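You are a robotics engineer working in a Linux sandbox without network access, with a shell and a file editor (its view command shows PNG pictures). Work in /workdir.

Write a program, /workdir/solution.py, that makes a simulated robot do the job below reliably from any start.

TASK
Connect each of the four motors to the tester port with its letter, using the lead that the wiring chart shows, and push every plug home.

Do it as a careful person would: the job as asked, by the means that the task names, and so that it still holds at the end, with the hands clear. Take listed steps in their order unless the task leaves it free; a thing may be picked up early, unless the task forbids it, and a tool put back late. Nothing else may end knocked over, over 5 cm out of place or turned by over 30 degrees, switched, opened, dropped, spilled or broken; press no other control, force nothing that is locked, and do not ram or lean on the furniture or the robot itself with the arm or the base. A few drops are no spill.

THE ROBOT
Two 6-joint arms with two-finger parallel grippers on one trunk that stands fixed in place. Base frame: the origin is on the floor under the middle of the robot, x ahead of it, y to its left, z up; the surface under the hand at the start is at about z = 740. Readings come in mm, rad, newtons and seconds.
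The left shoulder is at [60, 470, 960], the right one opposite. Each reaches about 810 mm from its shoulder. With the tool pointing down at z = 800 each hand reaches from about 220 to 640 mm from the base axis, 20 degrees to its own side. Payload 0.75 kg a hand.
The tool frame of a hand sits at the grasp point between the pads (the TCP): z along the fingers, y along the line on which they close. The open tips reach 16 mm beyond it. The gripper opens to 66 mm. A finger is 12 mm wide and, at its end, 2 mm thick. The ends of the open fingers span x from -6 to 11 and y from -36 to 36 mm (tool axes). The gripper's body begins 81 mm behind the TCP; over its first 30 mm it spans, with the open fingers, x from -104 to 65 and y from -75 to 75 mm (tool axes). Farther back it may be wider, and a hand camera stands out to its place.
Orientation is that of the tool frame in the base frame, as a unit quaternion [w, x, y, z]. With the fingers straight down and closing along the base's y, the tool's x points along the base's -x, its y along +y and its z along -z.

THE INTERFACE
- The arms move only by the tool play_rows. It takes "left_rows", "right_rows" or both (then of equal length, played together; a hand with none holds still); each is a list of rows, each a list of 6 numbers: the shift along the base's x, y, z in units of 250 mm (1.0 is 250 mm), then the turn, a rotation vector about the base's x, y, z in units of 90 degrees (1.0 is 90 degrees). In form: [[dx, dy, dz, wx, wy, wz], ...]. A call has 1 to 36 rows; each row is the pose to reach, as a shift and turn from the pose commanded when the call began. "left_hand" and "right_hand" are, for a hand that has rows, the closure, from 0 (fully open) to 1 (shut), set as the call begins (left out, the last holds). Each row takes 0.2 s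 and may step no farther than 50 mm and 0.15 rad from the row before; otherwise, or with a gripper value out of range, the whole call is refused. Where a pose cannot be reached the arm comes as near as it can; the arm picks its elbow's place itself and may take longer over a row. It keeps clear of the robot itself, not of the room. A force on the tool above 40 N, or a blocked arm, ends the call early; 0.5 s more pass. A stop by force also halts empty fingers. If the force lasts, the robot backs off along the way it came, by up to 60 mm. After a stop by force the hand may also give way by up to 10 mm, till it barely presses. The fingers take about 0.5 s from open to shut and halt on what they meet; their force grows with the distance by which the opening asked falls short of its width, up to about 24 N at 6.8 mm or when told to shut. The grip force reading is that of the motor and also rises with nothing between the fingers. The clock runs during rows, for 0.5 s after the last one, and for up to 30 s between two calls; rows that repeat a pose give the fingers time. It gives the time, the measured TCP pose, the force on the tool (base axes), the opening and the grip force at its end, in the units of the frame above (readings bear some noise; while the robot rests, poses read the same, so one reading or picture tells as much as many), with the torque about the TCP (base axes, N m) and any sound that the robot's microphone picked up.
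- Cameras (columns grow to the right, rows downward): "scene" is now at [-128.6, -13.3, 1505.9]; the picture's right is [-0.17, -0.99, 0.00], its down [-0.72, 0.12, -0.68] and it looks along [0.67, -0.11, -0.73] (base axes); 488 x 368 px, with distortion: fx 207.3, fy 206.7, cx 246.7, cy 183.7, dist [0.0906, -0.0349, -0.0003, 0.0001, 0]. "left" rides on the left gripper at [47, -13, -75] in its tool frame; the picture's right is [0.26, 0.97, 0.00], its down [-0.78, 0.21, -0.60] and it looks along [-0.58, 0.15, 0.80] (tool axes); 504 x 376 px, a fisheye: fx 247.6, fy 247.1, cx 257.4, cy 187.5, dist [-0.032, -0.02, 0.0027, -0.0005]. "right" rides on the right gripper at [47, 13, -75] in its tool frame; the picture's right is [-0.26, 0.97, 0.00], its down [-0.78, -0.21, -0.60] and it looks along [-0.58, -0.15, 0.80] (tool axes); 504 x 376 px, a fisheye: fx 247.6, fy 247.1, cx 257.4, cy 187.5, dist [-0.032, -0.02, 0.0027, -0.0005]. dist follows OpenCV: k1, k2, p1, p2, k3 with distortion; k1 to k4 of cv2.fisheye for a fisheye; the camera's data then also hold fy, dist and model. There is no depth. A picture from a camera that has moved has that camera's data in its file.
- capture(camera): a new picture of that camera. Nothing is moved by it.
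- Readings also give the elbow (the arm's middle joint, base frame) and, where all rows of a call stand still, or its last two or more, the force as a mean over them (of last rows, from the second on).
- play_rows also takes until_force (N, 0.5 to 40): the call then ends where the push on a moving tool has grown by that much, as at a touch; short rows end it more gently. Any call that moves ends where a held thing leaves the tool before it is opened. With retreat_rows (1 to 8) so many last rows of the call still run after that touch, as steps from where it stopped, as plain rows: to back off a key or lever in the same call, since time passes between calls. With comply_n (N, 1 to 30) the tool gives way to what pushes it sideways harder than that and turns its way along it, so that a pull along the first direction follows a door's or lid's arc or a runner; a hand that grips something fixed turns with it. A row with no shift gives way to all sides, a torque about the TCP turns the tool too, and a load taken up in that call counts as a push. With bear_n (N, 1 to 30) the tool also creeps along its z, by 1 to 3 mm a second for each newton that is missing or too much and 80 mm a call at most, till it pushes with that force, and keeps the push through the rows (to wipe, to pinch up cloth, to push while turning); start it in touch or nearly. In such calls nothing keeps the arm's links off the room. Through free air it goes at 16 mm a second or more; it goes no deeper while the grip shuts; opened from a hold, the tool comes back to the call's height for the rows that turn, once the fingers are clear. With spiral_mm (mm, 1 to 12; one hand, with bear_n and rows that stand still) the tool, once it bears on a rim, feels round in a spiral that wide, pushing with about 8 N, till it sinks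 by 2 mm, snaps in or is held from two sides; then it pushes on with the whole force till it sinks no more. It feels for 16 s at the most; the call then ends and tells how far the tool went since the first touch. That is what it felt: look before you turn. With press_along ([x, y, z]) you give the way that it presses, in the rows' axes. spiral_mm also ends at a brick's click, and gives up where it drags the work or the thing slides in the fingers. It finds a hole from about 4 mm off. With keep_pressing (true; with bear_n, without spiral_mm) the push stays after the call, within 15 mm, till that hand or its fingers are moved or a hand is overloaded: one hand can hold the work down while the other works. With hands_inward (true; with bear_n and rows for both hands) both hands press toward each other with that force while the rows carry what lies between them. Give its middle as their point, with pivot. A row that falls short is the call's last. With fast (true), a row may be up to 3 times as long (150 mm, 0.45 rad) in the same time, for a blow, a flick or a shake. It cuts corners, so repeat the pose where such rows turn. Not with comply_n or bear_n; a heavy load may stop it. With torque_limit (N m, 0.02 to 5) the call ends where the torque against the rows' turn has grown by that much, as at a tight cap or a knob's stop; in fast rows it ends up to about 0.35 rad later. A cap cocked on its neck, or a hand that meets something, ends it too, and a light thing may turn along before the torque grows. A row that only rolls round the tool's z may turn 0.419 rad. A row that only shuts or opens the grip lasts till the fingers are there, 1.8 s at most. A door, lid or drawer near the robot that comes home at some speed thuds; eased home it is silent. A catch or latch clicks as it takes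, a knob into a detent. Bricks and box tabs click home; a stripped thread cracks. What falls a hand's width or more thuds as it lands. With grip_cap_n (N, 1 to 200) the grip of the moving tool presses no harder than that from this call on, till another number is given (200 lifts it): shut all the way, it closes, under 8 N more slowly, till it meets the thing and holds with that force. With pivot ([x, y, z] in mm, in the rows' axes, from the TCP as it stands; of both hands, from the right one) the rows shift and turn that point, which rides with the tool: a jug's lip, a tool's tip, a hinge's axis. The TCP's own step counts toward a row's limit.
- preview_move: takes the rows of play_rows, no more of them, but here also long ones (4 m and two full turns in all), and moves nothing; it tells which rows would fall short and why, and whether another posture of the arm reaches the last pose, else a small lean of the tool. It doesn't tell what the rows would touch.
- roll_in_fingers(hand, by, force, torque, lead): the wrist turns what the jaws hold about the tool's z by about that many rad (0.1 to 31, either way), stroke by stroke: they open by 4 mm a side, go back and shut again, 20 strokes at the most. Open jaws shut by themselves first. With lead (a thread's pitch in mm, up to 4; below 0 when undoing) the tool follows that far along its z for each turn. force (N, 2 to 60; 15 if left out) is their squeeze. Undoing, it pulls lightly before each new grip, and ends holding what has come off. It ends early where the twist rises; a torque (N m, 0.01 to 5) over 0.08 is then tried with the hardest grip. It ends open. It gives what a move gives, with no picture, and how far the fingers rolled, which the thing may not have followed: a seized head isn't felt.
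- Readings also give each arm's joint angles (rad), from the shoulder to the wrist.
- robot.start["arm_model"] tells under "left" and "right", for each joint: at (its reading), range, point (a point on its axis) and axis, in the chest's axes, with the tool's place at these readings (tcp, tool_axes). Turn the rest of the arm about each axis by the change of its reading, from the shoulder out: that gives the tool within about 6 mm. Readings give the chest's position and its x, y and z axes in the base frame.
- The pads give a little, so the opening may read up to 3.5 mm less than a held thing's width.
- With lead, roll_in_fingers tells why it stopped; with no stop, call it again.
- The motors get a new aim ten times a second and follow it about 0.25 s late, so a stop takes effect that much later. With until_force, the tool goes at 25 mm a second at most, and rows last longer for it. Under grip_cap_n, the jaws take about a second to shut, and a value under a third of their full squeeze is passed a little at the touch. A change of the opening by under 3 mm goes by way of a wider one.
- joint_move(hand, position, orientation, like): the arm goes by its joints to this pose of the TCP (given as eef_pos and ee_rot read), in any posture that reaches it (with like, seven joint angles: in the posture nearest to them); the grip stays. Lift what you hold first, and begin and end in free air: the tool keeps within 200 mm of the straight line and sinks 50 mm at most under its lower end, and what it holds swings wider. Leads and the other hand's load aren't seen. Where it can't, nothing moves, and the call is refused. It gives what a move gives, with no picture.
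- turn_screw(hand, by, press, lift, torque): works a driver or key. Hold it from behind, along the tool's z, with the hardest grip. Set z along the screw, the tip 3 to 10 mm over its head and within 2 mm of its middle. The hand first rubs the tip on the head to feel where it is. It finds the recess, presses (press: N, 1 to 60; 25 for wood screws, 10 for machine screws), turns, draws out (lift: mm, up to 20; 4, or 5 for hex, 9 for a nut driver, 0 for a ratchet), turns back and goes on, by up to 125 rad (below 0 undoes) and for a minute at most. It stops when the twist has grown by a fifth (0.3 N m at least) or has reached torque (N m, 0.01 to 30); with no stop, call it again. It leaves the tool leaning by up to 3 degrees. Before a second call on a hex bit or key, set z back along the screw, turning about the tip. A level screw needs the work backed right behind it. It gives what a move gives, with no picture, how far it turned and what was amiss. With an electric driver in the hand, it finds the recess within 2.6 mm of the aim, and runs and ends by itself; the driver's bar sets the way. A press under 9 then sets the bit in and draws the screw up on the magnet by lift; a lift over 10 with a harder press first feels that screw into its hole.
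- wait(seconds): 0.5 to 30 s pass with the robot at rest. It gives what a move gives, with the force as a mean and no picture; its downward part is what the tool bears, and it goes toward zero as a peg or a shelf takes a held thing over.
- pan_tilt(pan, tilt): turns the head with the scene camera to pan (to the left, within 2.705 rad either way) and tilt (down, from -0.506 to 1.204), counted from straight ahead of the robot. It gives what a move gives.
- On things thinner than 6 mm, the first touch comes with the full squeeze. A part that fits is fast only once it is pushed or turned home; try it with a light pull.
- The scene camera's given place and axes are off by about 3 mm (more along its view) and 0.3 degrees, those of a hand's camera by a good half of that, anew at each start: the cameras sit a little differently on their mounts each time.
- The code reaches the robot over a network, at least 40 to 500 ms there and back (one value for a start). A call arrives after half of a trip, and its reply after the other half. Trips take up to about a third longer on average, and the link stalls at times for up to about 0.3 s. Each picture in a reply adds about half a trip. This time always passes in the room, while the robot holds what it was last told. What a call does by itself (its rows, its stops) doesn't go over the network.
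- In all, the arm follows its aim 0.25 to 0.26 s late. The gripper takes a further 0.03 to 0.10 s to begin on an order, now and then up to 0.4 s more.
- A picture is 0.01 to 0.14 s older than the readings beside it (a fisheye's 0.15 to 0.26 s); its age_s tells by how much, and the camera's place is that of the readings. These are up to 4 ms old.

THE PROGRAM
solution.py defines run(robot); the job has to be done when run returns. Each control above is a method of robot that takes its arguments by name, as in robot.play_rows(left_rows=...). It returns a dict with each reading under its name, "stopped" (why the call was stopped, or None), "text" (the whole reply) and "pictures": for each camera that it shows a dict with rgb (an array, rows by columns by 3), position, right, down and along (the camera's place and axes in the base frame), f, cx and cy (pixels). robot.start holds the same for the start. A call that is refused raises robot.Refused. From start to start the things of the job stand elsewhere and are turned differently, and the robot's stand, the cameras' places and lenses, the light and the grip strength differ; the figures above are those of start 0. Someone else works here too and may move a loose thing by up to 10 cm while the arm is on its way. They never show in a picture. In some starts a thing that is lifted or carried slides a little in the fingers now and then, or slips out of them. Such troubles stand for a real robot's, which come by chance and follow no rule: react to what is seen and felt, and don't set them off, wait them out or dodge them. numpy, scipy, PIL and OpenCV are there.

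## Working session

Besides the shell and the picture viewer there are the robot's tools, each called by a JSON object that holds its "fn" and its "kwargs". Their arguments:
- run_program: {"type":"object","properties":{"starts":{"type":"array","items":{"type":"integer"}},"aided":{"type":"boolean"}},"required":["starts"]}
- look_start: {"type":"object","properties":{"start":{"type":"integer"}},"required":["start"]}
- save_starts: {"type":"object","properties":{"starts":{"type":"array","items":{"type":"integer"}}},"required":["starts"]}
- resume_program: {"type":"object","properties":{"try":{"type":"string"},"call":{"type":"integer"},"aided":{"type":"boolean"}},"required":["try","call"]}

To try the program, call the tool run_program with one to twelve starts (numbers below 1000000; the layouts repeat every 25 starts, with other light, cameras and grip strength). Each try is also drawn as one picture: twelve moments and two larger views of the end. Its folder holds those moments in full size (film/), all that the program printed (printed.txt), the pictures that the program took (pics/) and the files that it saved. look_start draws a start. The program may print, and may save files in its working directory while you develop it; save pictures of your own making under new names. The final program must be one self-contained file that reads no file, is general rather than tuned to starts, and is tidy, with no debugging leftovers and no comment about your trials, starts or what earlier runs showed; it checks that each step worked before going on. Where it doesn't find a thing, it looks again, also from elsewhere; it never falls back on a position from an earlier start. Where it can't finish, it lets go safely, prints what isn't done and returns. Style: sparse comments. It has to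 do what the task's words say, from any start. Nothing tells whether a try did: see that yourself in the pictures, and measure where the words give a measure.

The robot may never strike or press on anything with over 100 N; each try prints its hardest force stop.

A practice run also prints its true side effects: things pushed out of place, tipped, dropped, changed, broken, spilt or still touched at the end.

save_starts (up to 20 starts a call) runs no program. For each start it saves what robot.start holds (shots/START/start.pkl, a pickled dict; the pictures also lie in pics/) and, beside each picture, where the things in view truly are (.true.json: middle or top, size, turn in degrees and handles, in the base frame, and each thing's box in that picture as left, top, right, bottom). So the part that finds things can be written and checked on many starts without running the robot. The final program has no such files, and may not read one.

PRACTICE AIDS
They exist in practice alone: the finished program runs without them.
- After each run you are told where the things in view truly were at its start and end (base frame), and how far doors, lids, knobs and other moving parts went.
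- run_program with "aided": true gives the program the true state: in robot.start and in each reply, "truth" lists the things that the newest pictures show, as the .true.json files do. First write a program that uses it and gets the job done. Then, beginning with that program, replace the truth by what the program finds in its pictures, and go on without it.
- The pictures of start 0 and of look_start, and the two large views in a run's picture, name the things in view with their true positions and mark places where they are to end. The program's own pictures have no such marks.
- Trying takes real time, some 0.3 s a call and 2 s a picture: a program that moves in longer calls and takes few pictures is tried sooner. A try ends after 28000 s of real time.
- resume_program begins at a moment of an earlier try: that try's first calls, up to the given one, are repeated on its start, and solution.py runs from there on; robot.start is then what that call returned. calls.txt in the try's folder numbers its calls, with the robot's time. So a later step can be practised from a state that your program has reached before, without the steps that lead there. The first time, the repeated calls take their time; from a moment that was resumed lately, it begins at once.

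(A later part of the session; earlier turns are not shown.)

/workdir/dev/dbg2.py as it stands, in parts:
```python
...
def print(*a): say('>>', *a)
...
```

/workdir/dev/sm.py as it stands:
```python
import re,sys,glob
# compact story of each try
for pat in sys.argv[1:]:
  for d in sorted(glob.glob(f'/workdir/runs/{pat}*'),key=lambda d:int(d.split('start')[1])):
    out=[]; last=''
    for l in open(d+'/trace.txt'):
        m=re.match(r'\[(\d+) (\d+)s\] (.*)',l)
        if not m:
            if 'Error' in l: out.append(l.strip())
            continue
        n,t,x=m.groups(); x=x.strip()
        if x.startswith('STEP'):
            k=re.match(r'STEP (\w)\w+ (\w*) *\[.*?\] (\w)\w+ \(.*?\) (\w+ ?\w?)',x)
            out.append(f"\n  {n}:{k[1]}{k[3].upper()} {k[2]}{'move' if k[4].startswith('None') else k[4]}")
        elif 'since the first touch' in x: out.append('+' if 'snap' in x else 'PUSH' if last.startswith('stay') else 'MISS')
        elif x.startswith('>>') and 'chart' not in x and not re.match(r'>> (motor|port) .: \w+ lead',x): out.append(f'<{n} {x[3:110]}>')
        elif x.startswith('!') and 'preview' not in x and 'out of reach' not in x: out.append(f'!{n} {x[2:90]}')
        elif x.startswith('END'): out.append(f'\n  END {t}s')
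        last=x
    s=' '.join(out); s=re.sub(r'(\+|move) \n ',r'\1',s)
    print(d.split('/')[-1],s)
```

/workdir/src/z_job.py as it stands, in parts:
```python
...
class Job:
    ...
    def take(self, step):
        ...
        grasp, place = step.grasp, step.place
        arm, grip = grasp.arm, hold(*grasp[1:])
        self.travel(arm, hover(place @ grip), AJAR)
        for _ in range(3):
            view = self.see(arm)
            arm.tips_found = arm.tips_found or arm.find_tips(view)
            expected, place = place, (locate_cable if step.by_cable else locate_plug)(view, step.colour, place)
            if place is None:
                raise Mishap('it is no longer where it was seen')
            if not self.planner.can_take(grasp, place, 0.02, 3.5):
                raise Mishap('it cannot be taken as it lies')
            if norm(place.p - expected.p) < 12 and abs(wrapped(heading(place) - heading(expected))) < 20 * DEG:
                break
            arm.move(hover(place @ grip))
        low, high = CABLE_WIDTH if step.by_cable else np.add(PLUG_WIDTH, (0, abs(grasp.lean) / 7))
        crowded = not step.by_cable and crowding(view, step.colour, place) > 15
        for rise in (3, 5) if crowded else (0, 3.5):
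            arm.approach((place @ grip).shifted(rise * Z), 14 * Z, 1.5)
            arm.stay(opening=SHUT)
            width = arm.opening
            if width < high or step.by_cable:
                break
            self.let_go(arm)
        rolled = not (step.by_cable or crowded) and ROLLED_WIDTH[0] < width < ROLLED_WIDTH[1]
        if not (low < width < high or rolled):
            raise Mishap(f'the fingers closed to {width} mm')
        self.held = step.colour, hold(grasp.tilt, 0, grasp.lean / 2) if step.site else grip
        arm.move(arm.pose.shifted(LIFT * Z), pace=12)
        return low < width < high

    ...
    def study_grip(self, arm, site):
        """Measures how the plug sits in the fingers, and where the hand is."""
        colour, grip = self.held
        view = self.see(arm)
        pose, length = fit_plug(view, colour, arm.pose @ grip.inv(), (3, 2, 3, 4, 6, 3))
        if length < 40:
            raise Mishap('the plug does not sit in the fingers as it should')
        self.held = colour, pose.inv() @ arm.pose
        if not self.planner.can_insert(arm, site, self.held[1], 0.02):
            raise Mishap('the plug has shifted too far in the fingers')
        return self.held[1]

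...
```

```bash
cd /workdir && python3 dev/sm.py 036_start15 036_start16 036_start19 | cut -c1-250 | sed 's/ lead: / /; s/the plug does not sit in the fingers as it should/NOSIT/; s/it cannot be taken as it lies/CANT/; s/it is no longer where it was seen/GONE/; s/the fingers closed to/W/' | tr -d '\n' | sed 's/036_/\n\n036_/g'; echo; cat dev/t24.py dev/t25.py
```

```text
036_start15   26:rL motor X + 58:rL port X + 91:yR motor E   111:yR move 127:yR motor E   156:yR motor E   171:yL move <176 yellow W 10.8 mm>   182:yR move 198:yR motor E   220:yR motor E !228 play_rows ['stopped in row 8 (right hand): the force on the tool passed its limit at 40  <228 yellow stopped in row 8 (right hand): the force on the tool passed its limit at 40 N (the readings ar>   235:gL motor Y + 265:gL port Y + 297:yR move 311:yR move 330:yR move 347:yR motor E   370:bR motor Z + 397:bR port Z + 424:yR move 438:yR motor E   457:yR motor E   481:yR motor E   499:yR move 513:yR move 527:yL move 548:yR motor E + 582:yL move 599:yR port E   614:yR port E   628:yL move 645:yR move 665:yR port E   679:yR port E   693:yR move 707:yR port E <711 yellow CANT>   717:yR port E   733:yR port E <740 yellow W 8.6 mm>   746:yR move 760:yR port E   780:yR port E   796:yR port E   814:yR port E   830:yR port E   850:yR port E <853 yellow CANT>   860:yR port E <863 yellow CANT>   870:yR move <877 yellow CANT>   883:yR port E <886 yellow CANT>   893:yR port E <896 yellow GONE>   903:yR port E <912 yellow CANT>   919:yR CABLEmove <931 stopping: too many tries have failed> <932 port E: NOT connected>   END 1958s

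036_start16   28:gL move 46:gL motor Y + 81:gL port Y MISS + 129:yR motor E MISS + 171:yL port E <180 yellow the plug has shifted too far in the fingers>   190:yL port E + <215 yellow the left hand fell short of its goal> !216 play_rows ['heard: pop'] <234 yellow lead: no longer home in motor E>   239:yR motor E   256:yR motor E !269 play_rows ['heard: pop'] <287 yellow no longer home in port E>   290:yR motor E   322:yR motor E   353:yR move 367:yR motor E   399:yR motor E   425:rL motor X + 451:rL port X + 484:yR move 501:yR motor E <516 yellow NOSIT>   526:bR move 542:bR motor Z + 574:bL port Z + 609:yR motor E !618 play_rows ['stopped in row 1 (right hand): the force on the tool passed its limit at 40    639:yL move 663:yR motor E MISS + 705:yL port E   723:yR port E   750:yL move 768:yL port E !781 play_rows ['heard: pop'] <782 yellow the plug has shifted too far in the fingers> <807 red lead: no longer home in motor X> <807 blue lead: no longer home in motor Z> PUSH   831:yL port E <844 yellow W 1.7 mm>   850:yL port E <853 yellow CANT>   859:yL port E <861 yellow CANT>   867:yL move 884:yL port E + <937 stopping: no remaining plug can be found or reached> <939 motor X: NOT connected>   END 1871s

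036_start19   26:gL motor Y + 54:gL port Y + 85:yR motor E   103:yR move 117:yR move 136:yR motor E   152:yR motor E   177:yR move 195:yR motor E <213 yellow W 0.0 mm>   219:yR motor E <232 yellow the plug has shifted too far in the fingers> !235 play_rows ['stopped in row 1 (right hand): the force on the tool passed its limit at 46    241:yR motor E <250 yellow NOSIT>   260:rL motor X + 292:rL port X MISS + 340:yL move 356:yR motor E <358 yellow CANT>   365:bR motor Z + 393:bR port Z + 425:yL move 441:yR motor E <443 yellow CANT>   449:yL move 465:yR motor E <467 yellow CANT>   473:yL move 491:yL move 511:yR motor E <513 yellow CANT>   520:yR motor E <522 yellow CANT>   528:yL move 544:yR motor E <546 yellow CANT>   552:yL move 578:yL move 599:yL move 621:yL move 643:yL move 658:yR move 675:yR motor E + 706:yR port E <709 yellow CANT>   716:yR port E <719 yellow CANT>   726:yR move 741:yL move 760:yL move 786:yR move 803:yR port E <806 yellow GONE>   813:yR port E <816 yellow CANT>   823:yR port E <826 yellow GONE>   833:yR move 849:yR port E <854 yellow GONE>   861:yR port E <873 yellow NOSIT>   883:yR move 907:yR port E   925:yR move 946:yR port E <966 stopping: too many tries have failed> <968 port E: NOT connected>   END 1874s
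# montage of survey/any views by call number:  t24.py run out scale cols calls...
exec(open('/workdir/dev/lib.py').read())
run,out,k,cols=sys.argv[1],sys.argv[2],float(sys.argv[3]),int(sys.argv[4])
LOG,views,S,rig=load_run(run)
ims=[]
for n in sys.argv[5:]:
    n=int(n); n=min(views,key=lambda m:abs(m-n)); v=views[n]
    im=big(v,k); im=np.ascontiguousarray(im[::-1,::-1]); cv2.putText(im,f'{n} {v.side}',(4,18),0,0.6,(0,255,255),1); ims.append(im)
while len(ims)%cols: ims.append(np.zeros_like(ims[0]))
cv2.imwrite(out,np.vstack([np.hstack(ims[i:i+cols]) for i in range(0,len(ims),cols)]))
# top-down maps of all surveys:  t25.py run out [first last]
exec(open('/workdir/dev/lib.py').read())
run,out=sys.argv[1:3]; a,b=(map(int,sys.argv[3:5]) if len(sys.argv)>3 else (0,9999))
LOG,views,S,rig=load_run(run)
ys,xs=np.meshgrid(np.arange(400,-400,-1.6),np.arange(600,170,-1.6)); grid=np.dstack([xs,ys,np.full(xs.shape,744)])
ims=[]
for n in sorted(views):
    if n-1 in views and views[n].side!=views[n-1].side and a<=n<=b and views[n].tool.p[2]>940:
        acc=0;w=0
        for v in (views[n-1],views[n]):
            ww=v.sees(grid)*1.0/(np.linalg.norm(grid-v.pose.p,axis=2)/300)**12+1e-9
            acc=acc+v.sample(np.float32(v.rgb/v.white),v.project(grid))*ww[...,None]; w=w+ww
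        im=np.ascontiguousarray(np.uint8(np.clip((acc/w[...,None]).clip(0)**0.8*190,0,255))[...,::-1]); cv2.putText(im,str(n),(4,18),0,0.6,(0,255,255),2); ims.append(im)
while len(ims)%3: ims.append(np.zeros_like(ims[0]))
cv2.imwrite(out,np.vstack([np.hstack(ims[i:i+3]) for i in range(0,len(ims),3)]))
```

View /workdir/runs/036_start11/film.png

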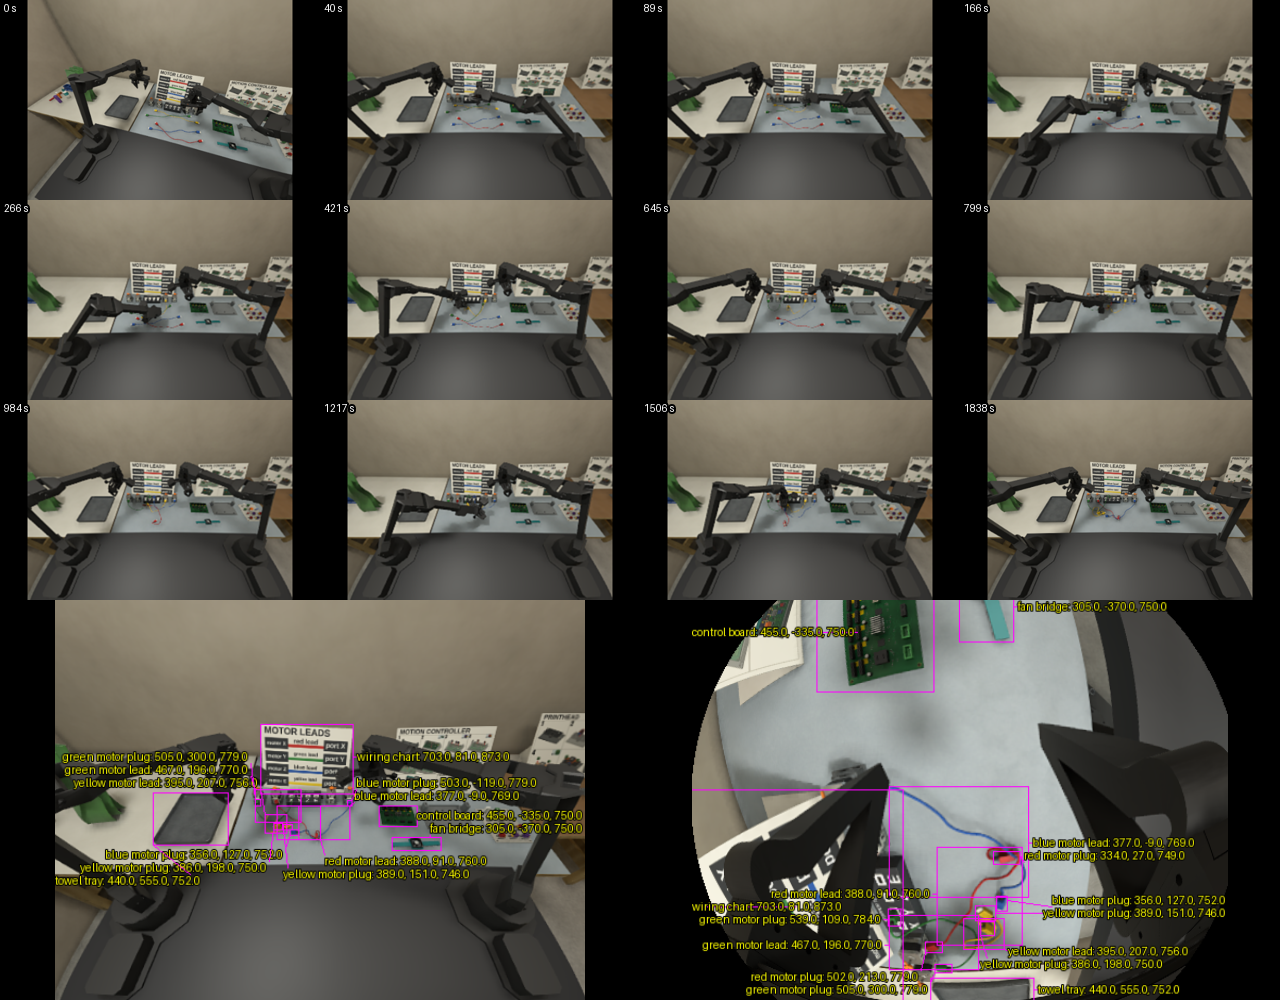

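```bash
cd /workdir && tr() { awk -v a=$2 -v b=$3 -F'[][ ]' '$2>=a && $2<=b' runs/$1/trace.txt | cut -c1-${4:-200}; }; echo 15; tr 036_start15 89 172 | grep -v "approach\|crowding\|fix "; echo 19; tr 036_start19 83 160 | grep -v "approach\|crowding\|fix "
```

```text
15
[90 172s]   bench yellow [(0.9, [463, -104, 746, -105]), (0.89, [450, 154, 746, 120])] []
[91 172s] STEP yellow  [463, -104, 746, -105] right (14, 0, 9) motor E None
[94 186s]   tips False [-0.1 -1.  -0.1]
[94 186s]   fit 41 [-5.2 -0.3  4.7  1.7 -0.  -0.2] at [462.3 -98.2 750.7] []
[99 194s]   stay {'opening': 0} opening 10.8 moved [ 0.6 -1.  -0.5]
[105 215s]   stay {'opening': 26} opening 25.2 moved [2.8 0.9 2.1]
[110 224s]   bench yellow [(0.94, [493, -176, 746, -124]), (0.92, [422, 70, 746, 64])] []
[111 224s] STEP yellow  [493, -176, 746, -124] right (15, 180, -24) None [384, -156, 746, -100]
[113 234s]   tips False [-0.1 -1.1  0.1]
[113 234s]   fit 53 [-5.9  1.9 -4.8  1.3  0.3 -3. ] at [ 498.3 -167.   741.2] []
[118 241s]   stay {'opening': 0} opening 16.0 moved [ 1.3  0.9 -1.1]
[122 249s]   stay {'opening': 26} opening 25.8 moved [2.3 2.4 1.3]
[126 254s]   bench yellow [(0.94, [378, -165, 746, -143]), (0.81, [426, 72, 746, 68])] []
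[127 254s] STEP yellow  [378, -165, 746, -143] right (28, -8, 9) motor E None
[130 266s]   tips True [-0.9 -2.4  0.3]
[130 266s]   fit 46 [-7.2  1.2  6.2  2.  -0.2 -0.3] at [ 380.7 -159.5  752.2] []
[133 272s]   stay {'opening': 0} opening 19.4 moved [-0.3  0.  -0.5]
[134 274s]   stay {'opening': 26} opening 26.4 moved [ 0.2 -1.4 -0.3]
[145 288s]   stay {'opening': 0} opening 19.2 moved [ 0.9  0.6 -0.8]
[146 289s]   stay {'opening': 26} opening 26.4 moved [ 0.   0.  -0.3]
[150 296s]   stay {'opening': 26} opening 25.8 moved [-0.   0.1  0. ]
[155 304s]   bench yellow [(0.94, [378, -169, 746, -146]), (0.82, [429, 57, 746, 11])] []
[156 304s] STEP yellow  [378, -169, 746, -146] right (28, -8, 0) motor E None
[159 318s]   fit 45 [ 1.8 -1.3 -1.5 -0.5 -0.2 -3. ] at [ 372.5 -166.   744.5] []
[162 324s]   stay {'opening': 0} opening 10.8 moved [0.6 0.3 0.2]
[166 331s]   stay {'opening': 26} opening 24.4 moved [ 3.1 -3.3  3.5]
[170 338s]   bench yellow [(0.93, [385, -179, 746, -135]), (0.89, [430, 59, 746, 11])] []
[171 338s] STEP yellow  [430, 59, 746, 11] left (0, 0, 0) None [290, 263, 746, 102]
19
[84 150s]   bench yellow [(0.82, [420, -135, 746, -82]), (0.69, [537, 91, 746, -124])] []
[85 150s] STEP yellow  [420, -135, 746, -82] right (20, 0, 0) motor E [256, -349, 791, -122]
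[88 162s]   tips True [-0.9  0.2 -0.6]
[88 162s]   fit 43 [ 1.3 -2.5 -0.7 -0.1  0.1 -0.1] at [ 416.8 -138.6  745.3] []
[91 167s]   stay {'opening': 0} opening 11.0 moved [-0.3  0.3  0. ]
[97 187s]   stay {'opening': 26} opening 25.1 moved [4.1 0.2 3.9]
[102 196s]   bench yellow [(0.84, [480, -95, 746, 90]), (0.67, [487, -451, 746, -79])] []
[103 196s] STEP yellow  [480, -95, 746, 90] right (0, 0, -16) None [328, 51, 746, 109]
[105 205s]   fit 39 [-0.9  2.3  2.6 -0.5 -0.1 -2.1] at [475.4 -97.  748.6] []
[108 210s]   stay {'opening': 0} opening 11.0 moved [-0.2  0.4 -0.4]
[112 218s]   stay {'opening': 26} opening 25.5 moved [2.4 1.2 2.3]
[116 223s]   bench yellow [(0.86, [349, 51, 746, 101]), (0.61, [506, 35, 746, -139])] []
[117 223s] STEP yellow  [349, 51, 746, 101] right (-30, 180, 0) None [237, -339, 746, -126]
[120 238s]   fit 58 [-0.4 -0.9  5.6 -1.9  1.1 -5.1] at [349.9  43.8 751.6] []
[125 245s]   stay {'opening': 0} opening 11.0 moved [0.7 0.1 0. ]
[130 257s]   stay {'opening': 26} opening 23.2 moved [-3.5  2.9  3.3]
[135 263s]   bench yellow [(0.9, [453, -153, 746, 7]), (0.87, [230, -313, 746, 161])] []
[136 263s] STEP yellow  [230, -313, 746, 161] right (35, 0, 0) motor E None
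[138 271s]   fit 25 [ 18.3  -4.  -16.3  -3.6  -1.2   8.4] at [ 200.5 -301.   729.7] []
[140 274s]   fit 46 [ 1.7  0.2 -3.7 -1.5  0.  12.6] at [ 213.7 -311.2  742.3] []
[143 279s]   stay {'opening': 0} opening 9.4 moved [0.2 0.6 0.1]
[147 286s]   stay {'opening': 26} opening 23.2 moved [-1.  -4.4  4. ]
[151 292s]   bench yellow [(0.91, [251, -336, 746, 154]), (0.89, [450, -151, 746, 22])] []
[152 292s] STEP yellow  [251, -336, 746, 154] right (35, 0, 0) motor E None
[154 300s]   fit 37 [ 22.6  -3.8 -15.7  -6.8  -1.1   3.9] at [ 219.5 -318.1  730.3] []
[156 303s]   fit 26 [ 0.1  1.4 -0.2 -2.   1.3 11.6] at [ 239.2 -333.1  745.8] []
[158 304s]   fit 40 [ 7.5  0.9 -6.4 -2.5 -0.3  9.7] at [ 236.2 -332.9  739.6] []
```

```bash
cd /workdir && python3 dev/t25.py 036_start19 /tmp/m19.png 0 260 && python3 dev/t25.py 036_start15 /tmp/m15.png 0 240 && python3 -c "
import cv2
for f in ('/tmp/m19.png','/tmp/m15.png'): print(cv2.imread(f).shape)"
```

```text
(1076, 1500, 3)
(1076, 1500, 3)
```

View /tmp/m19.png

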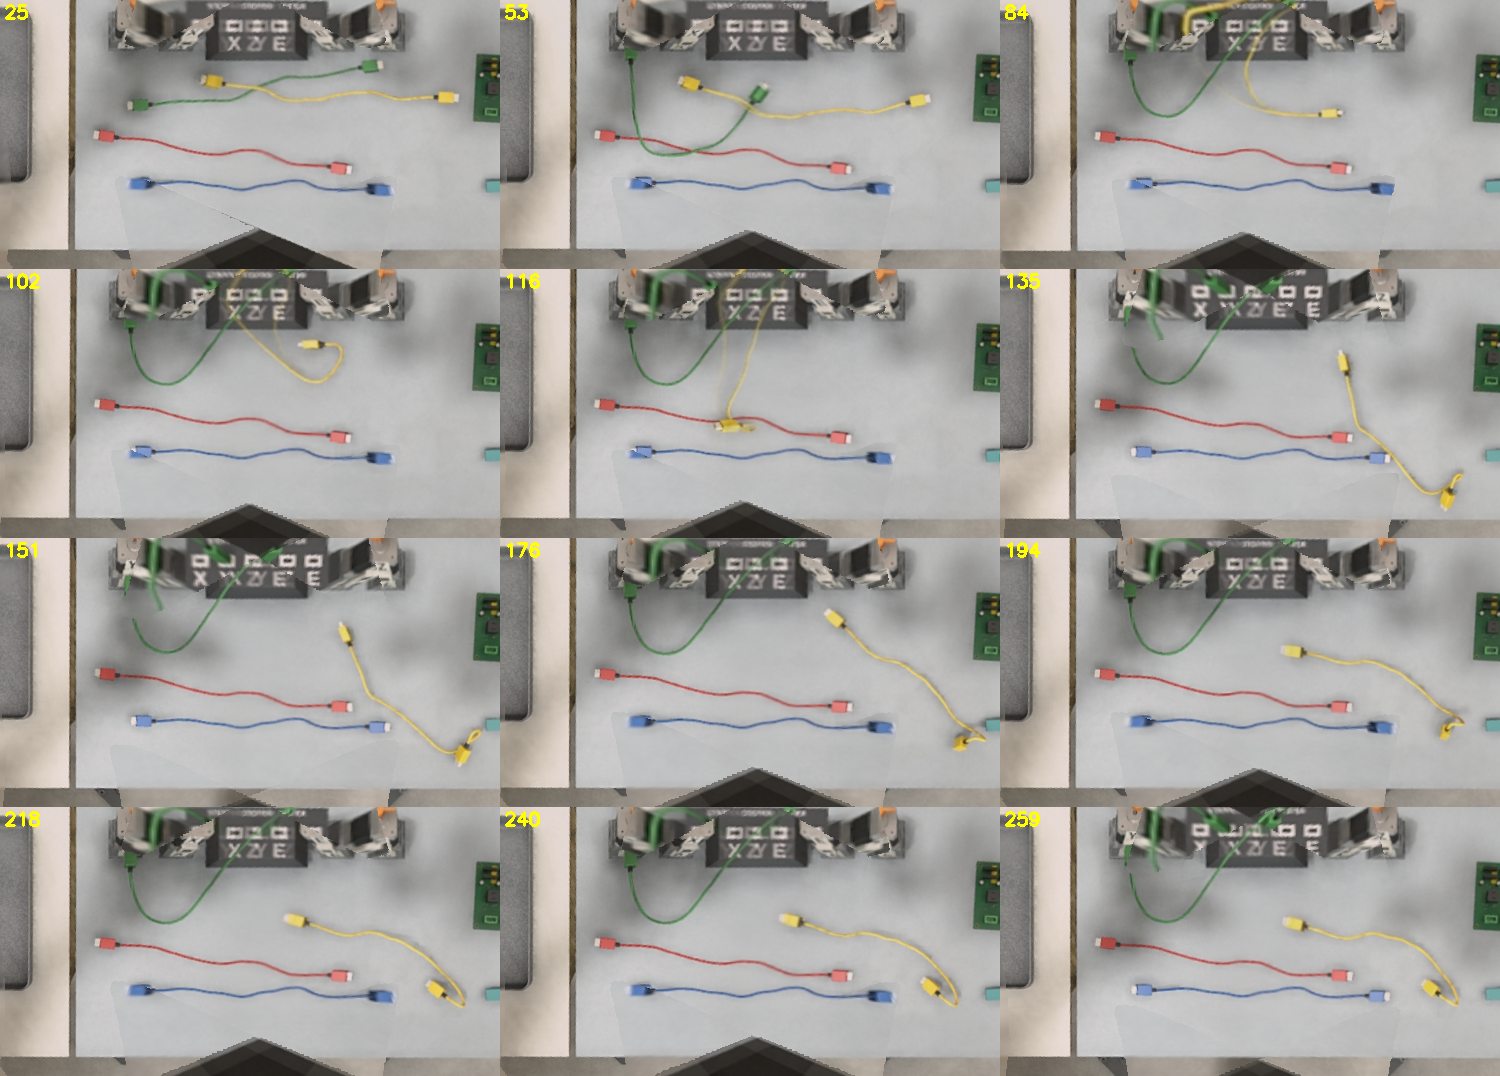

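View /tmp/m15.png

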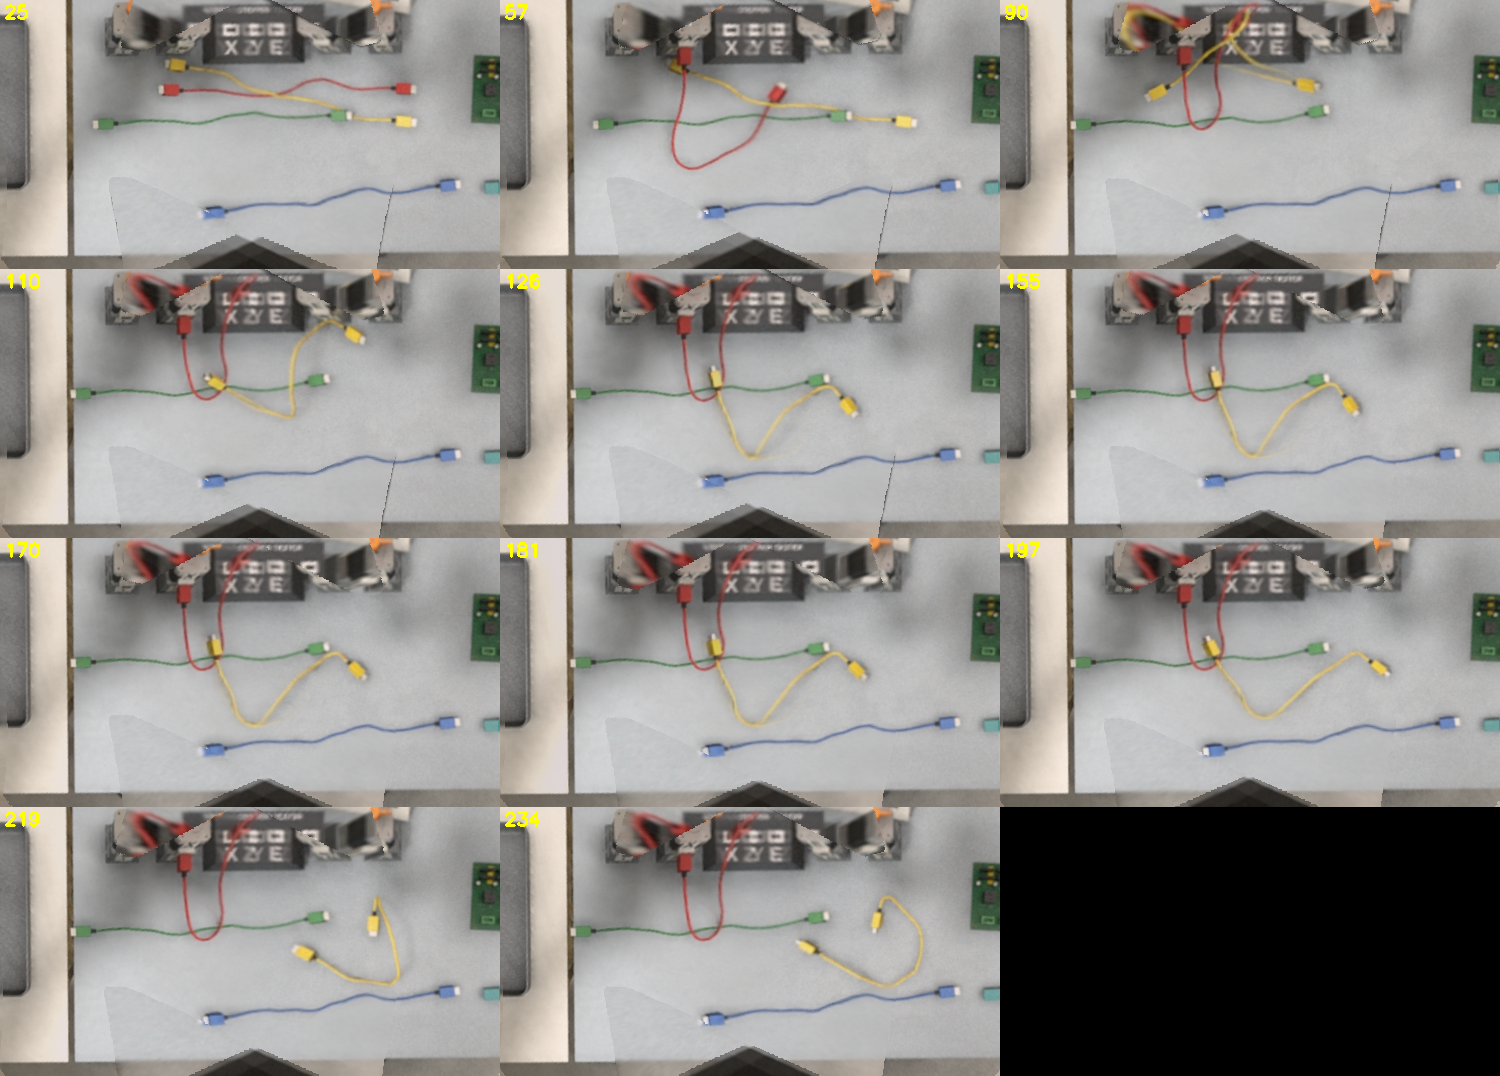

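```bash
cd /workdir && python3 dev/t25.py 036_start11 /tmp/m11.png 0 280 && python3 dev/t25.py 036_start16 /tmp/m16.png 0 330; tr() { awk -v a=$2 -v b=$3 -F'[][ ]' '$2>=a && $2<=b' runs/$1/trace.txt | cut -c1-${4:-200}; }; echo 11; tr 036_start11 62 100 | grep -v "crowding\|fix "; echo 16; tr 036_start16 170 236 | grep -v "crowding\|fix "
```

```text
11
[62 112s]   bench yellow [(0.9, [472, 246, 746, 82])] []
[63 112s] STEP yellow  [472, 246, 746, 82] left (36, -8, -9) port E None
[66 124s]   tips False [-2.  -0.9  0.6]
[66 124s]   fit 78 [ 0.1 -0.5  0.  -0.2  0.6 -2. ] at [470.9 245.  746. ] []
[68 127s]   approach [1.4] [ 0.6 -1.2  1.6] F [-3.6  3.5  2.9]
[69 129s]   stay {'opening': 0} opening 16.1 moved [ 1.2 -0.4  1.4]
[73 138s]   fit 70 [ 1.8 -0.  -1.7  0.4 -0.8  0.7] at [508.2  28.1 828.1] []
[75 140s]   fit 71 [ 0.6  0.1 -0.4 -0.6 -0.  -0.3] at [534.3  31.8 798.9] []
[85 150s]   approach [2.2, 2.4, 2.7, 0.9, 1.7] [1.2 1.2 0. ] F [-3.5  5.3  2.3]
[86 166s]   ! play_rows ['the left tool went since the first touch: [-15.7, -2.5, -21.4]', 'stopped in row 3 (left hand): it sank and bears again, or is held from two sides; the commanded pose is now 
[86 166s]   stay {'bear_n': 15, 'spiral_mm': 4} opening 15.9 moved [-14.2  -3.9 -22.9]
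[89 169s]   fit 22 [-13.4  -1.3   5.1  -3.5  -3.8   1.7] at [506.   28.  839.8] []
[89 169s] >> yellow lead: the plug does not sit in the fingers as it should
[93 180s]   stay {'opening': 26} opening 26.0 moved [ 3.4 10.6 -7.8]
[98 189s]   bench yellow [(0.88, [457, 216, 746, 135])] []
[99 189s] STEP yellow  [457, 216, 746, 135] left (0, 180, 9) None [349, 148, 746, 66]
16
[170 306s]   bench yellow [(0.91, [445, 105, 746, 26])] []
[171 306s] STEP yellow  [445, 105, 746, 26] left (36, 0, 0) port E None
[173 316s]   fit 63 [ 2.6  0.4 -1.7  1.4 -0.4  0.2] at [445.5 103.  744.3] []
[175 319s]   approach [1.4] [1.3 0.4 0.2] F [-3.9  4.6  2.5]
[176 321s]   stay {'opening': 0} opening 15.8 moved [ 1.1 -2.5  0.1]
[180 331s]   fit 68 [-3.7  0.2  1.8  1.5  0.2  1.1] at [516.3 -17.5 831.7] []
[180 331s] >> yellow lead: the plug has shifted too far in the fingers
[184 343s]   stay {'opening': 26} opening 26.4 moved [ 0.  -1.1 -0.1]
[189 351s]   bench yellow [(0.88, [446, 102, 746, 30])] []
[190 351s] STEP yellow  [446, 102, 746, 30] left (36, 8, 0) port E None
[192 361s]   fit 59 [ 2.7  0.5 -1.5  0.6 -0.  -0.4] at [445.3 101.6 744.5] []
[194 365s]   approach [1.1] [ 0.7  0.9 -0.4] F [-2.6  5.8  2.3]
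[195 366s]   stay {'opening': 0} opening 15.8 moved [ 0.8 -1.9 -0. ]
[199 376s]   fit 63 [-1.8  0.2  0.8 -0.2 -1.2 -0.6] at [515.5 -17.  829.7] []
[201 378s]   fit 62 [-0.1 -0.1 -0.  -0.6 -0.  -0.4] at [536.3 -19.9 799. ] []
[209 386s]   approach [2.2, 1.8, 1.4, 0.4] [-0.3  0.1  1.2] F [-3.8  5.9  2.9]
[210 392s]   ! play_rows ['the left tool went since the first touch: [-1.2, 2.0, -7.6]', 'heard: snap', 'stopped in row 3 (left hand): it sank and bears again, or is held from two sides; the commanded
[210 392s]   stay {'bear_n': 15, 'spiral_mm': 4} opening 15.8 moved [ -1.    1.  -10.1]
[211 393s]   stay {'opening': 26} opening 25.7 moved [-0.8 -0.5 -1.1]
[214 396s]   out yellow [538. -18. 783.] -0.4 []
[215 397s] >> yellow lead: the left hand fell short of its goal
[216 398s]   ! play_rows ['heard: pop']
[216 398s]   stay {'opening': 26} opening 25.7 moved [-26.  -28.4  25. ]
[224 420s]   out green [502. 249. 778.] -0.2 []
[224 420s]   out green [538.  58. 783.] 0.2 []
[227 430s]   out yellow [502. -89. 778.] inf []
[227 430s]   out yellow [538. -18. 783.] 1.3 []
[230 440s]   out yellow [502. -89. 778.] inf []
[233 450s]   out yellow [502. -89. 778.] inf []
[234 455s] >> yellow lead: no longer home in motor E
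```

View /tmp/m11.png

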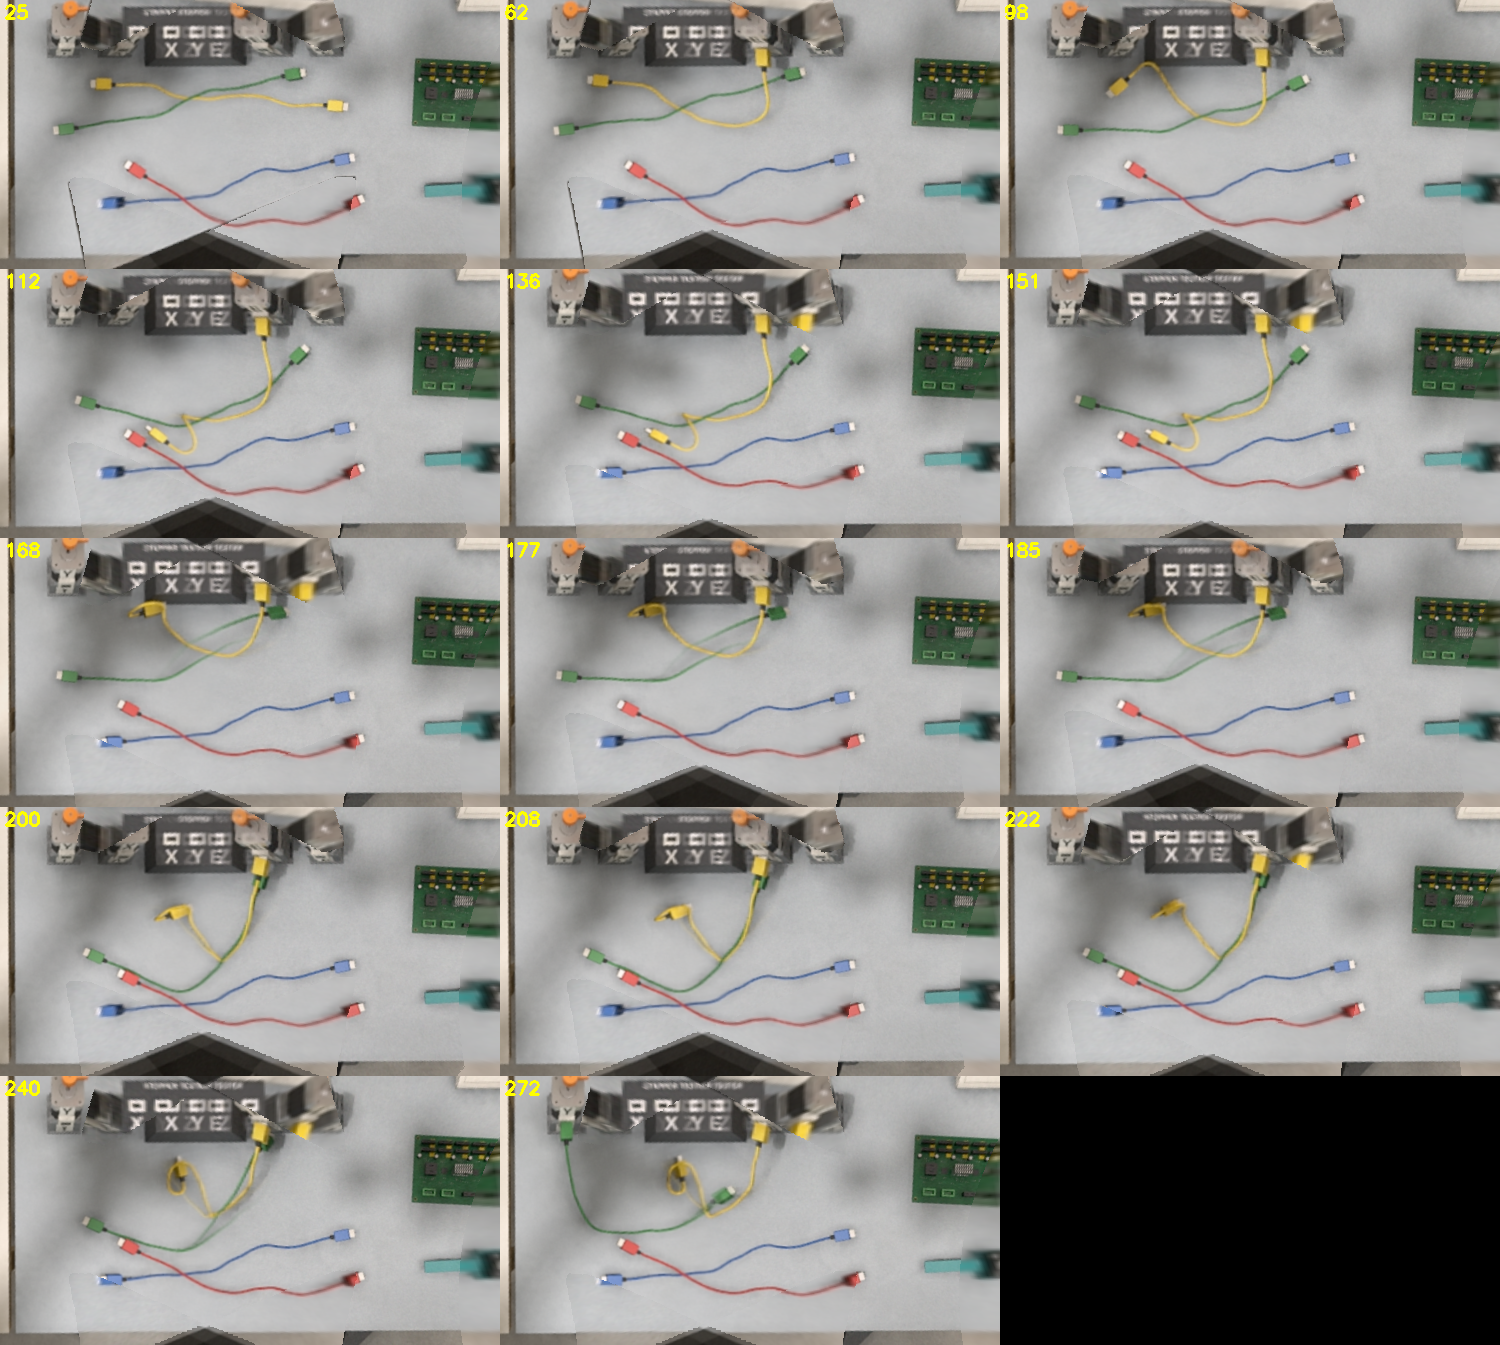

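View /tmp/m16.png

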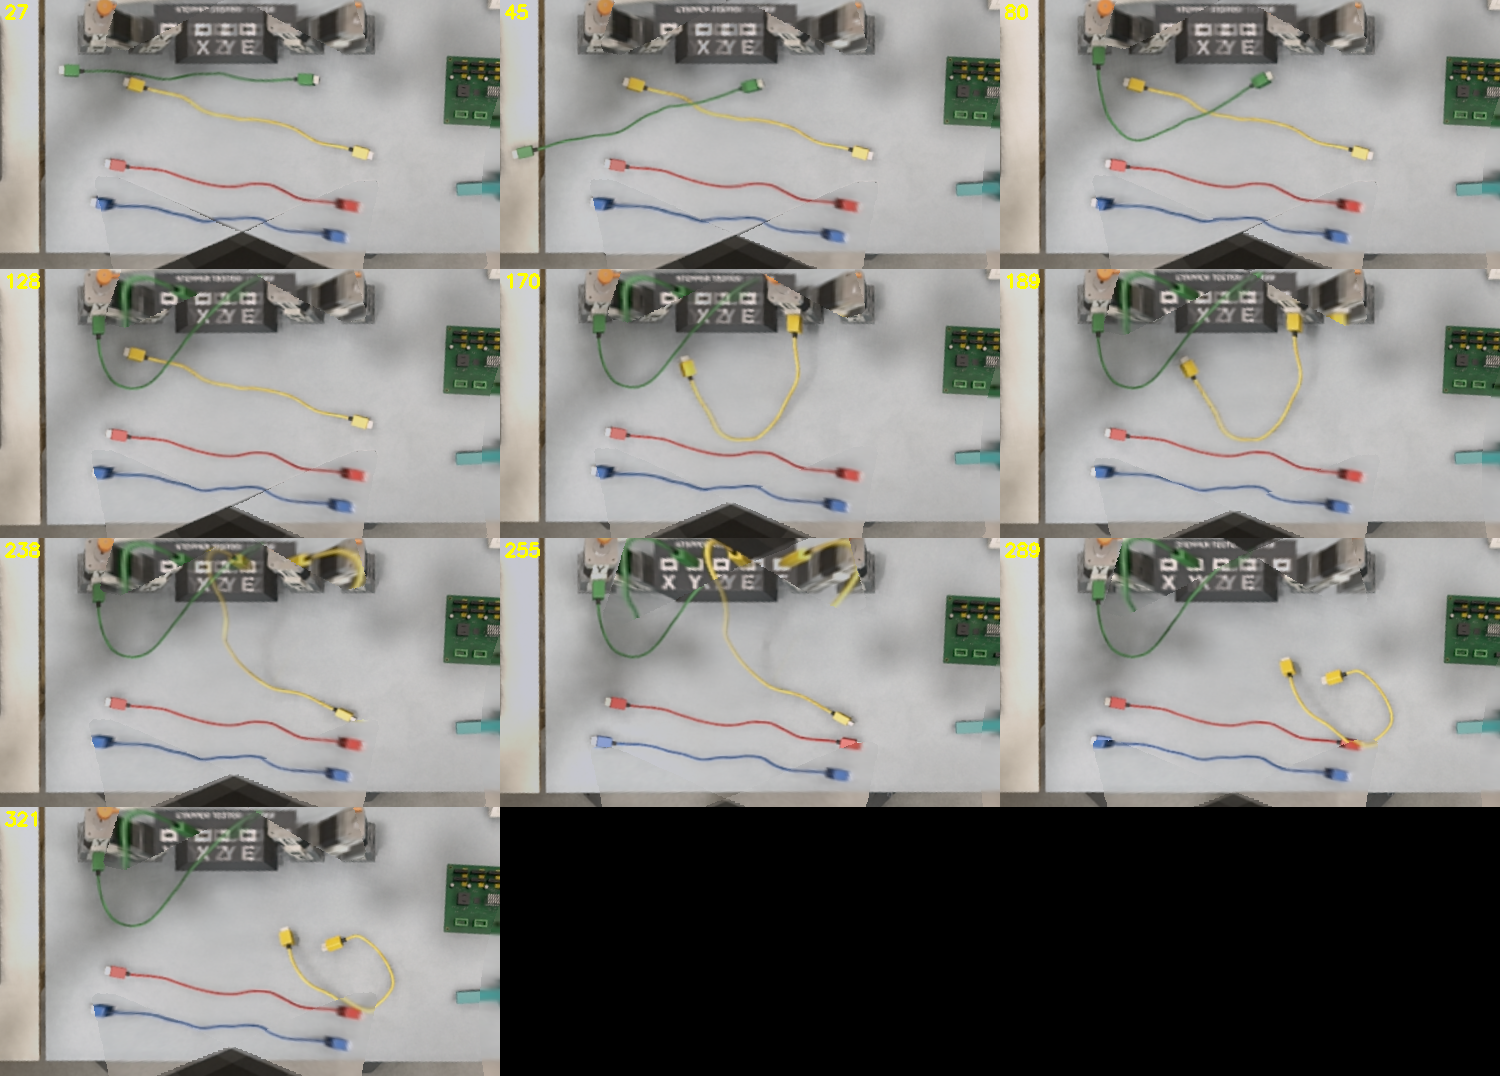

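```bash
cd /workdir && cat dev/t32.py; python3 dev/t32.py 036_start16 left 209 217; python3 dev/t32.py 036_start11 left 72 89; python3 dev/t24.py 036_start11 /tmp/v.png 1.4 2 73 75 89 66
```

```text
exec(open('/workdir/dev/lib.py').read())
run,side=sys.argv[1],sys.argv[2]
LOG,views,S,rig=load_run(run); print(rig.pose.p)
for n in range(int(sys.argv[3]),int(sys.argv[4])+1):
    name,kw,r=LOG[n]
    if side+'_eef_pos' in r: print(n,name,len(kw.get(side+'_rows',[])),r[side+'_eef_pos'],'F',r[side+'_contact_force'],'M',r[side+'_moment'],r[side+'_opening'],r[side+'_grasp_force'],np.array(r[side+'_joint angles'])[[0,1,3,4,5,6]])
    else: print(n,name)
[537.5   38.75 740.  ]
209 play_rows 3 [523.6, -24.5, 805.6] F [-3.8, 5.9, 2.9] M [0.07, 0.05, 0.14] 15.8 33.0 [ 1.02  1.13  0.86  2.   -0.87  1.6 ]
210 play_rows 3 [522.3, -24.1, 795.5] F [-3.1, 4.0, 2.0] M [0.02, 0.04, -0.11] 15.8 32.8 [ 1.03  1.13  0.91  1.89 -0.84  1.72]
211 play_rows 3 [521.5, -24.6, 794.4] F [-3.7, 4.9, 1.7] M [-0.07, -0.03, -0.15] 25.7 0.0 [ 1.03  1.13  0.91  1.89 -0.84  1.72]
212 joint_move 0 [521.4, -24.4, 794.8] F [-2.9, 5.3, -0.2] M [-0.08, -0.01, -0.17] 25.7 0.1 [ 1.03  1.13  0.91  1.9  -0.84  1.71]
213 play_rows 4 [487.7, -18.6, 815.6] F [6.6, -9.6, -5.0] M [-0.11, 0.08, -0.07] 25.7 0.0 [ 1.08  1.    1.1   1.86 -0.87  1.8 ]
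214 capture
215 play_rows 4 [466.4, 12.7, 821.3] F [14.2, -14.6, -13.6] M [0.06, 0.03, 0.14] 25.7 0.1 [ 1.1   0.91  1.26  1.87 -0.93  1.87]
216 play_rows 3 [440.0, -15.1, 846.3] F [3.1, -6.0, -3.6] M [-0.03, 0.01, -0.07] 25.7 0.0 [ 1.16  0.86  1.27  1.87 -0.93  1.86]
217 joint_move 0 [440.0, -15.0, 846.4] F [1.2, -1.6, -0.8] M [-0.02, 0.01, -0.01] 25.7 0.0 [ 1.16  0.86  1.27  1.87 -0.93  1.86]
[533.75  88.25 740.  ]
72 play_rows 4 [498.4, 21.0, 846.2] F [-3.7, 7.5, 1.4] M [-0.04, 0.01, -0.17] 16.1 33.1 [ 1.03  0.88  1.2   1.97 -0.9   1.84]
73 capture
74 play_rows 4 [523.8, 23.6, 818.0] F [-4.2, 5.3, 1.9] M [0.07, -0.02, 0.17] 16.1 33.1 [ 0.99  0.98  1.1   1.95 -0.88  1.84]
75 capture
76 play_rows 1 [524.5, 27.0, 818.7] F [5.4, -8.3, -4.2] M [0.1, -0.05, 0.08] 16.1 32.7 [ 0.98  0.97  1.11  1.95 -0.87  1.83]
77 play_rows 3 [523.5, 19.3, 813.6] F [-2.4, 3.7, 2.0] M [0.05, 0.05, 0.14] 16.1 33.3 [ 0.99  1.    1.08  1.94 -0.87  1.84]
78 play_rows 1 [525.4, 26.9, 816.1] F [4.3, -6.9, -4.1] M [-0.07, 0.04, -0.17] 16.1 32.9 [ 0.98  0.98  1.1   1.95 -0.88  1.83]
79 play_rows 2 [523.2, 23.8, 810.1] F [-1.7, 1.3, 3.4] M [0.09, 0.04, 0.1] 16.1 33.2 [ 0.99  1.    1.1   1.94 -0.87  1.85]
80 play_rows 1 [522.6, 24.6, 816.2] F [4.4, -7.5, -4.4] M [-0.06, 0.0, -0.17] 16.1 33.2 [ 0.99  0.98  1.11  1.95 -0.88  1.84]
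81 play_rows 2 [522.1, 19.2, 813.6] F [-3.6, 5.9, 3.3] M [0.03, 0.0, 0.14] 16.1 32.9 [ 0.99  1.    1.09  1.94 -0.87  1.85]
82 play_rows 1 [523.3, 27.5, 816.7] F [4.2, -5.6, -4.9] M [-0.05, -0.03, -0.16] 16.1 33.4 [ 0.99  0.97  1.12  1.94 -0.87  1.84]
83 play_rows 3 [524.2, 20.9, 813.0] F [-3.7, 6.4, 2.7] M [0.08, -0.04, 0.1] 16.1 33.5 [ 0.99  1.    1.09  1.95 -0.87  1.84]
84 play_rows 1 [523.7, 25.6, 816.4] F [4.5, -7.2, -3.4] M [-0.1, 0.07, -0.12] 16.1 32.9 [ 0.99  0.98  1.11  1.94 -0.88  1.84]
85 play_rows 3 [524.7, 22.7, 811.6] F [-3.5, 5.3, 2.3] M [0.06, 0.02, 0.16] 16.1 33.7 [ 0.99  1.    1.09  1.94 -0.87  1.84]
86 play_rows 3 [509.6, 18.1, 788.0] F [-2.1, 1.6, 3.7] M [-0.16, 0.14, -0.15] 15.9 32.9 [ 1.02  1.02  1.19  1.74 -0.83  2.08]
87 joint_move 0 [509.7, 18.1, 788.2] F [0.3, -1.4, 0.6] M [-0.07, 0.08, -0.08] 15.9 33.0 [ 1.02  1.02  1.19  1.74 -0.83  2.08]
88 play_rows 8 [500.3, 19.4, 844.8] F [1.4, -0.9, -3.8] M [-0.05, 0.0, -0.14] 15.9 32.9 [ 1.03  0.9   1.18  1.96 -0.91  1.84]
89 capture
```

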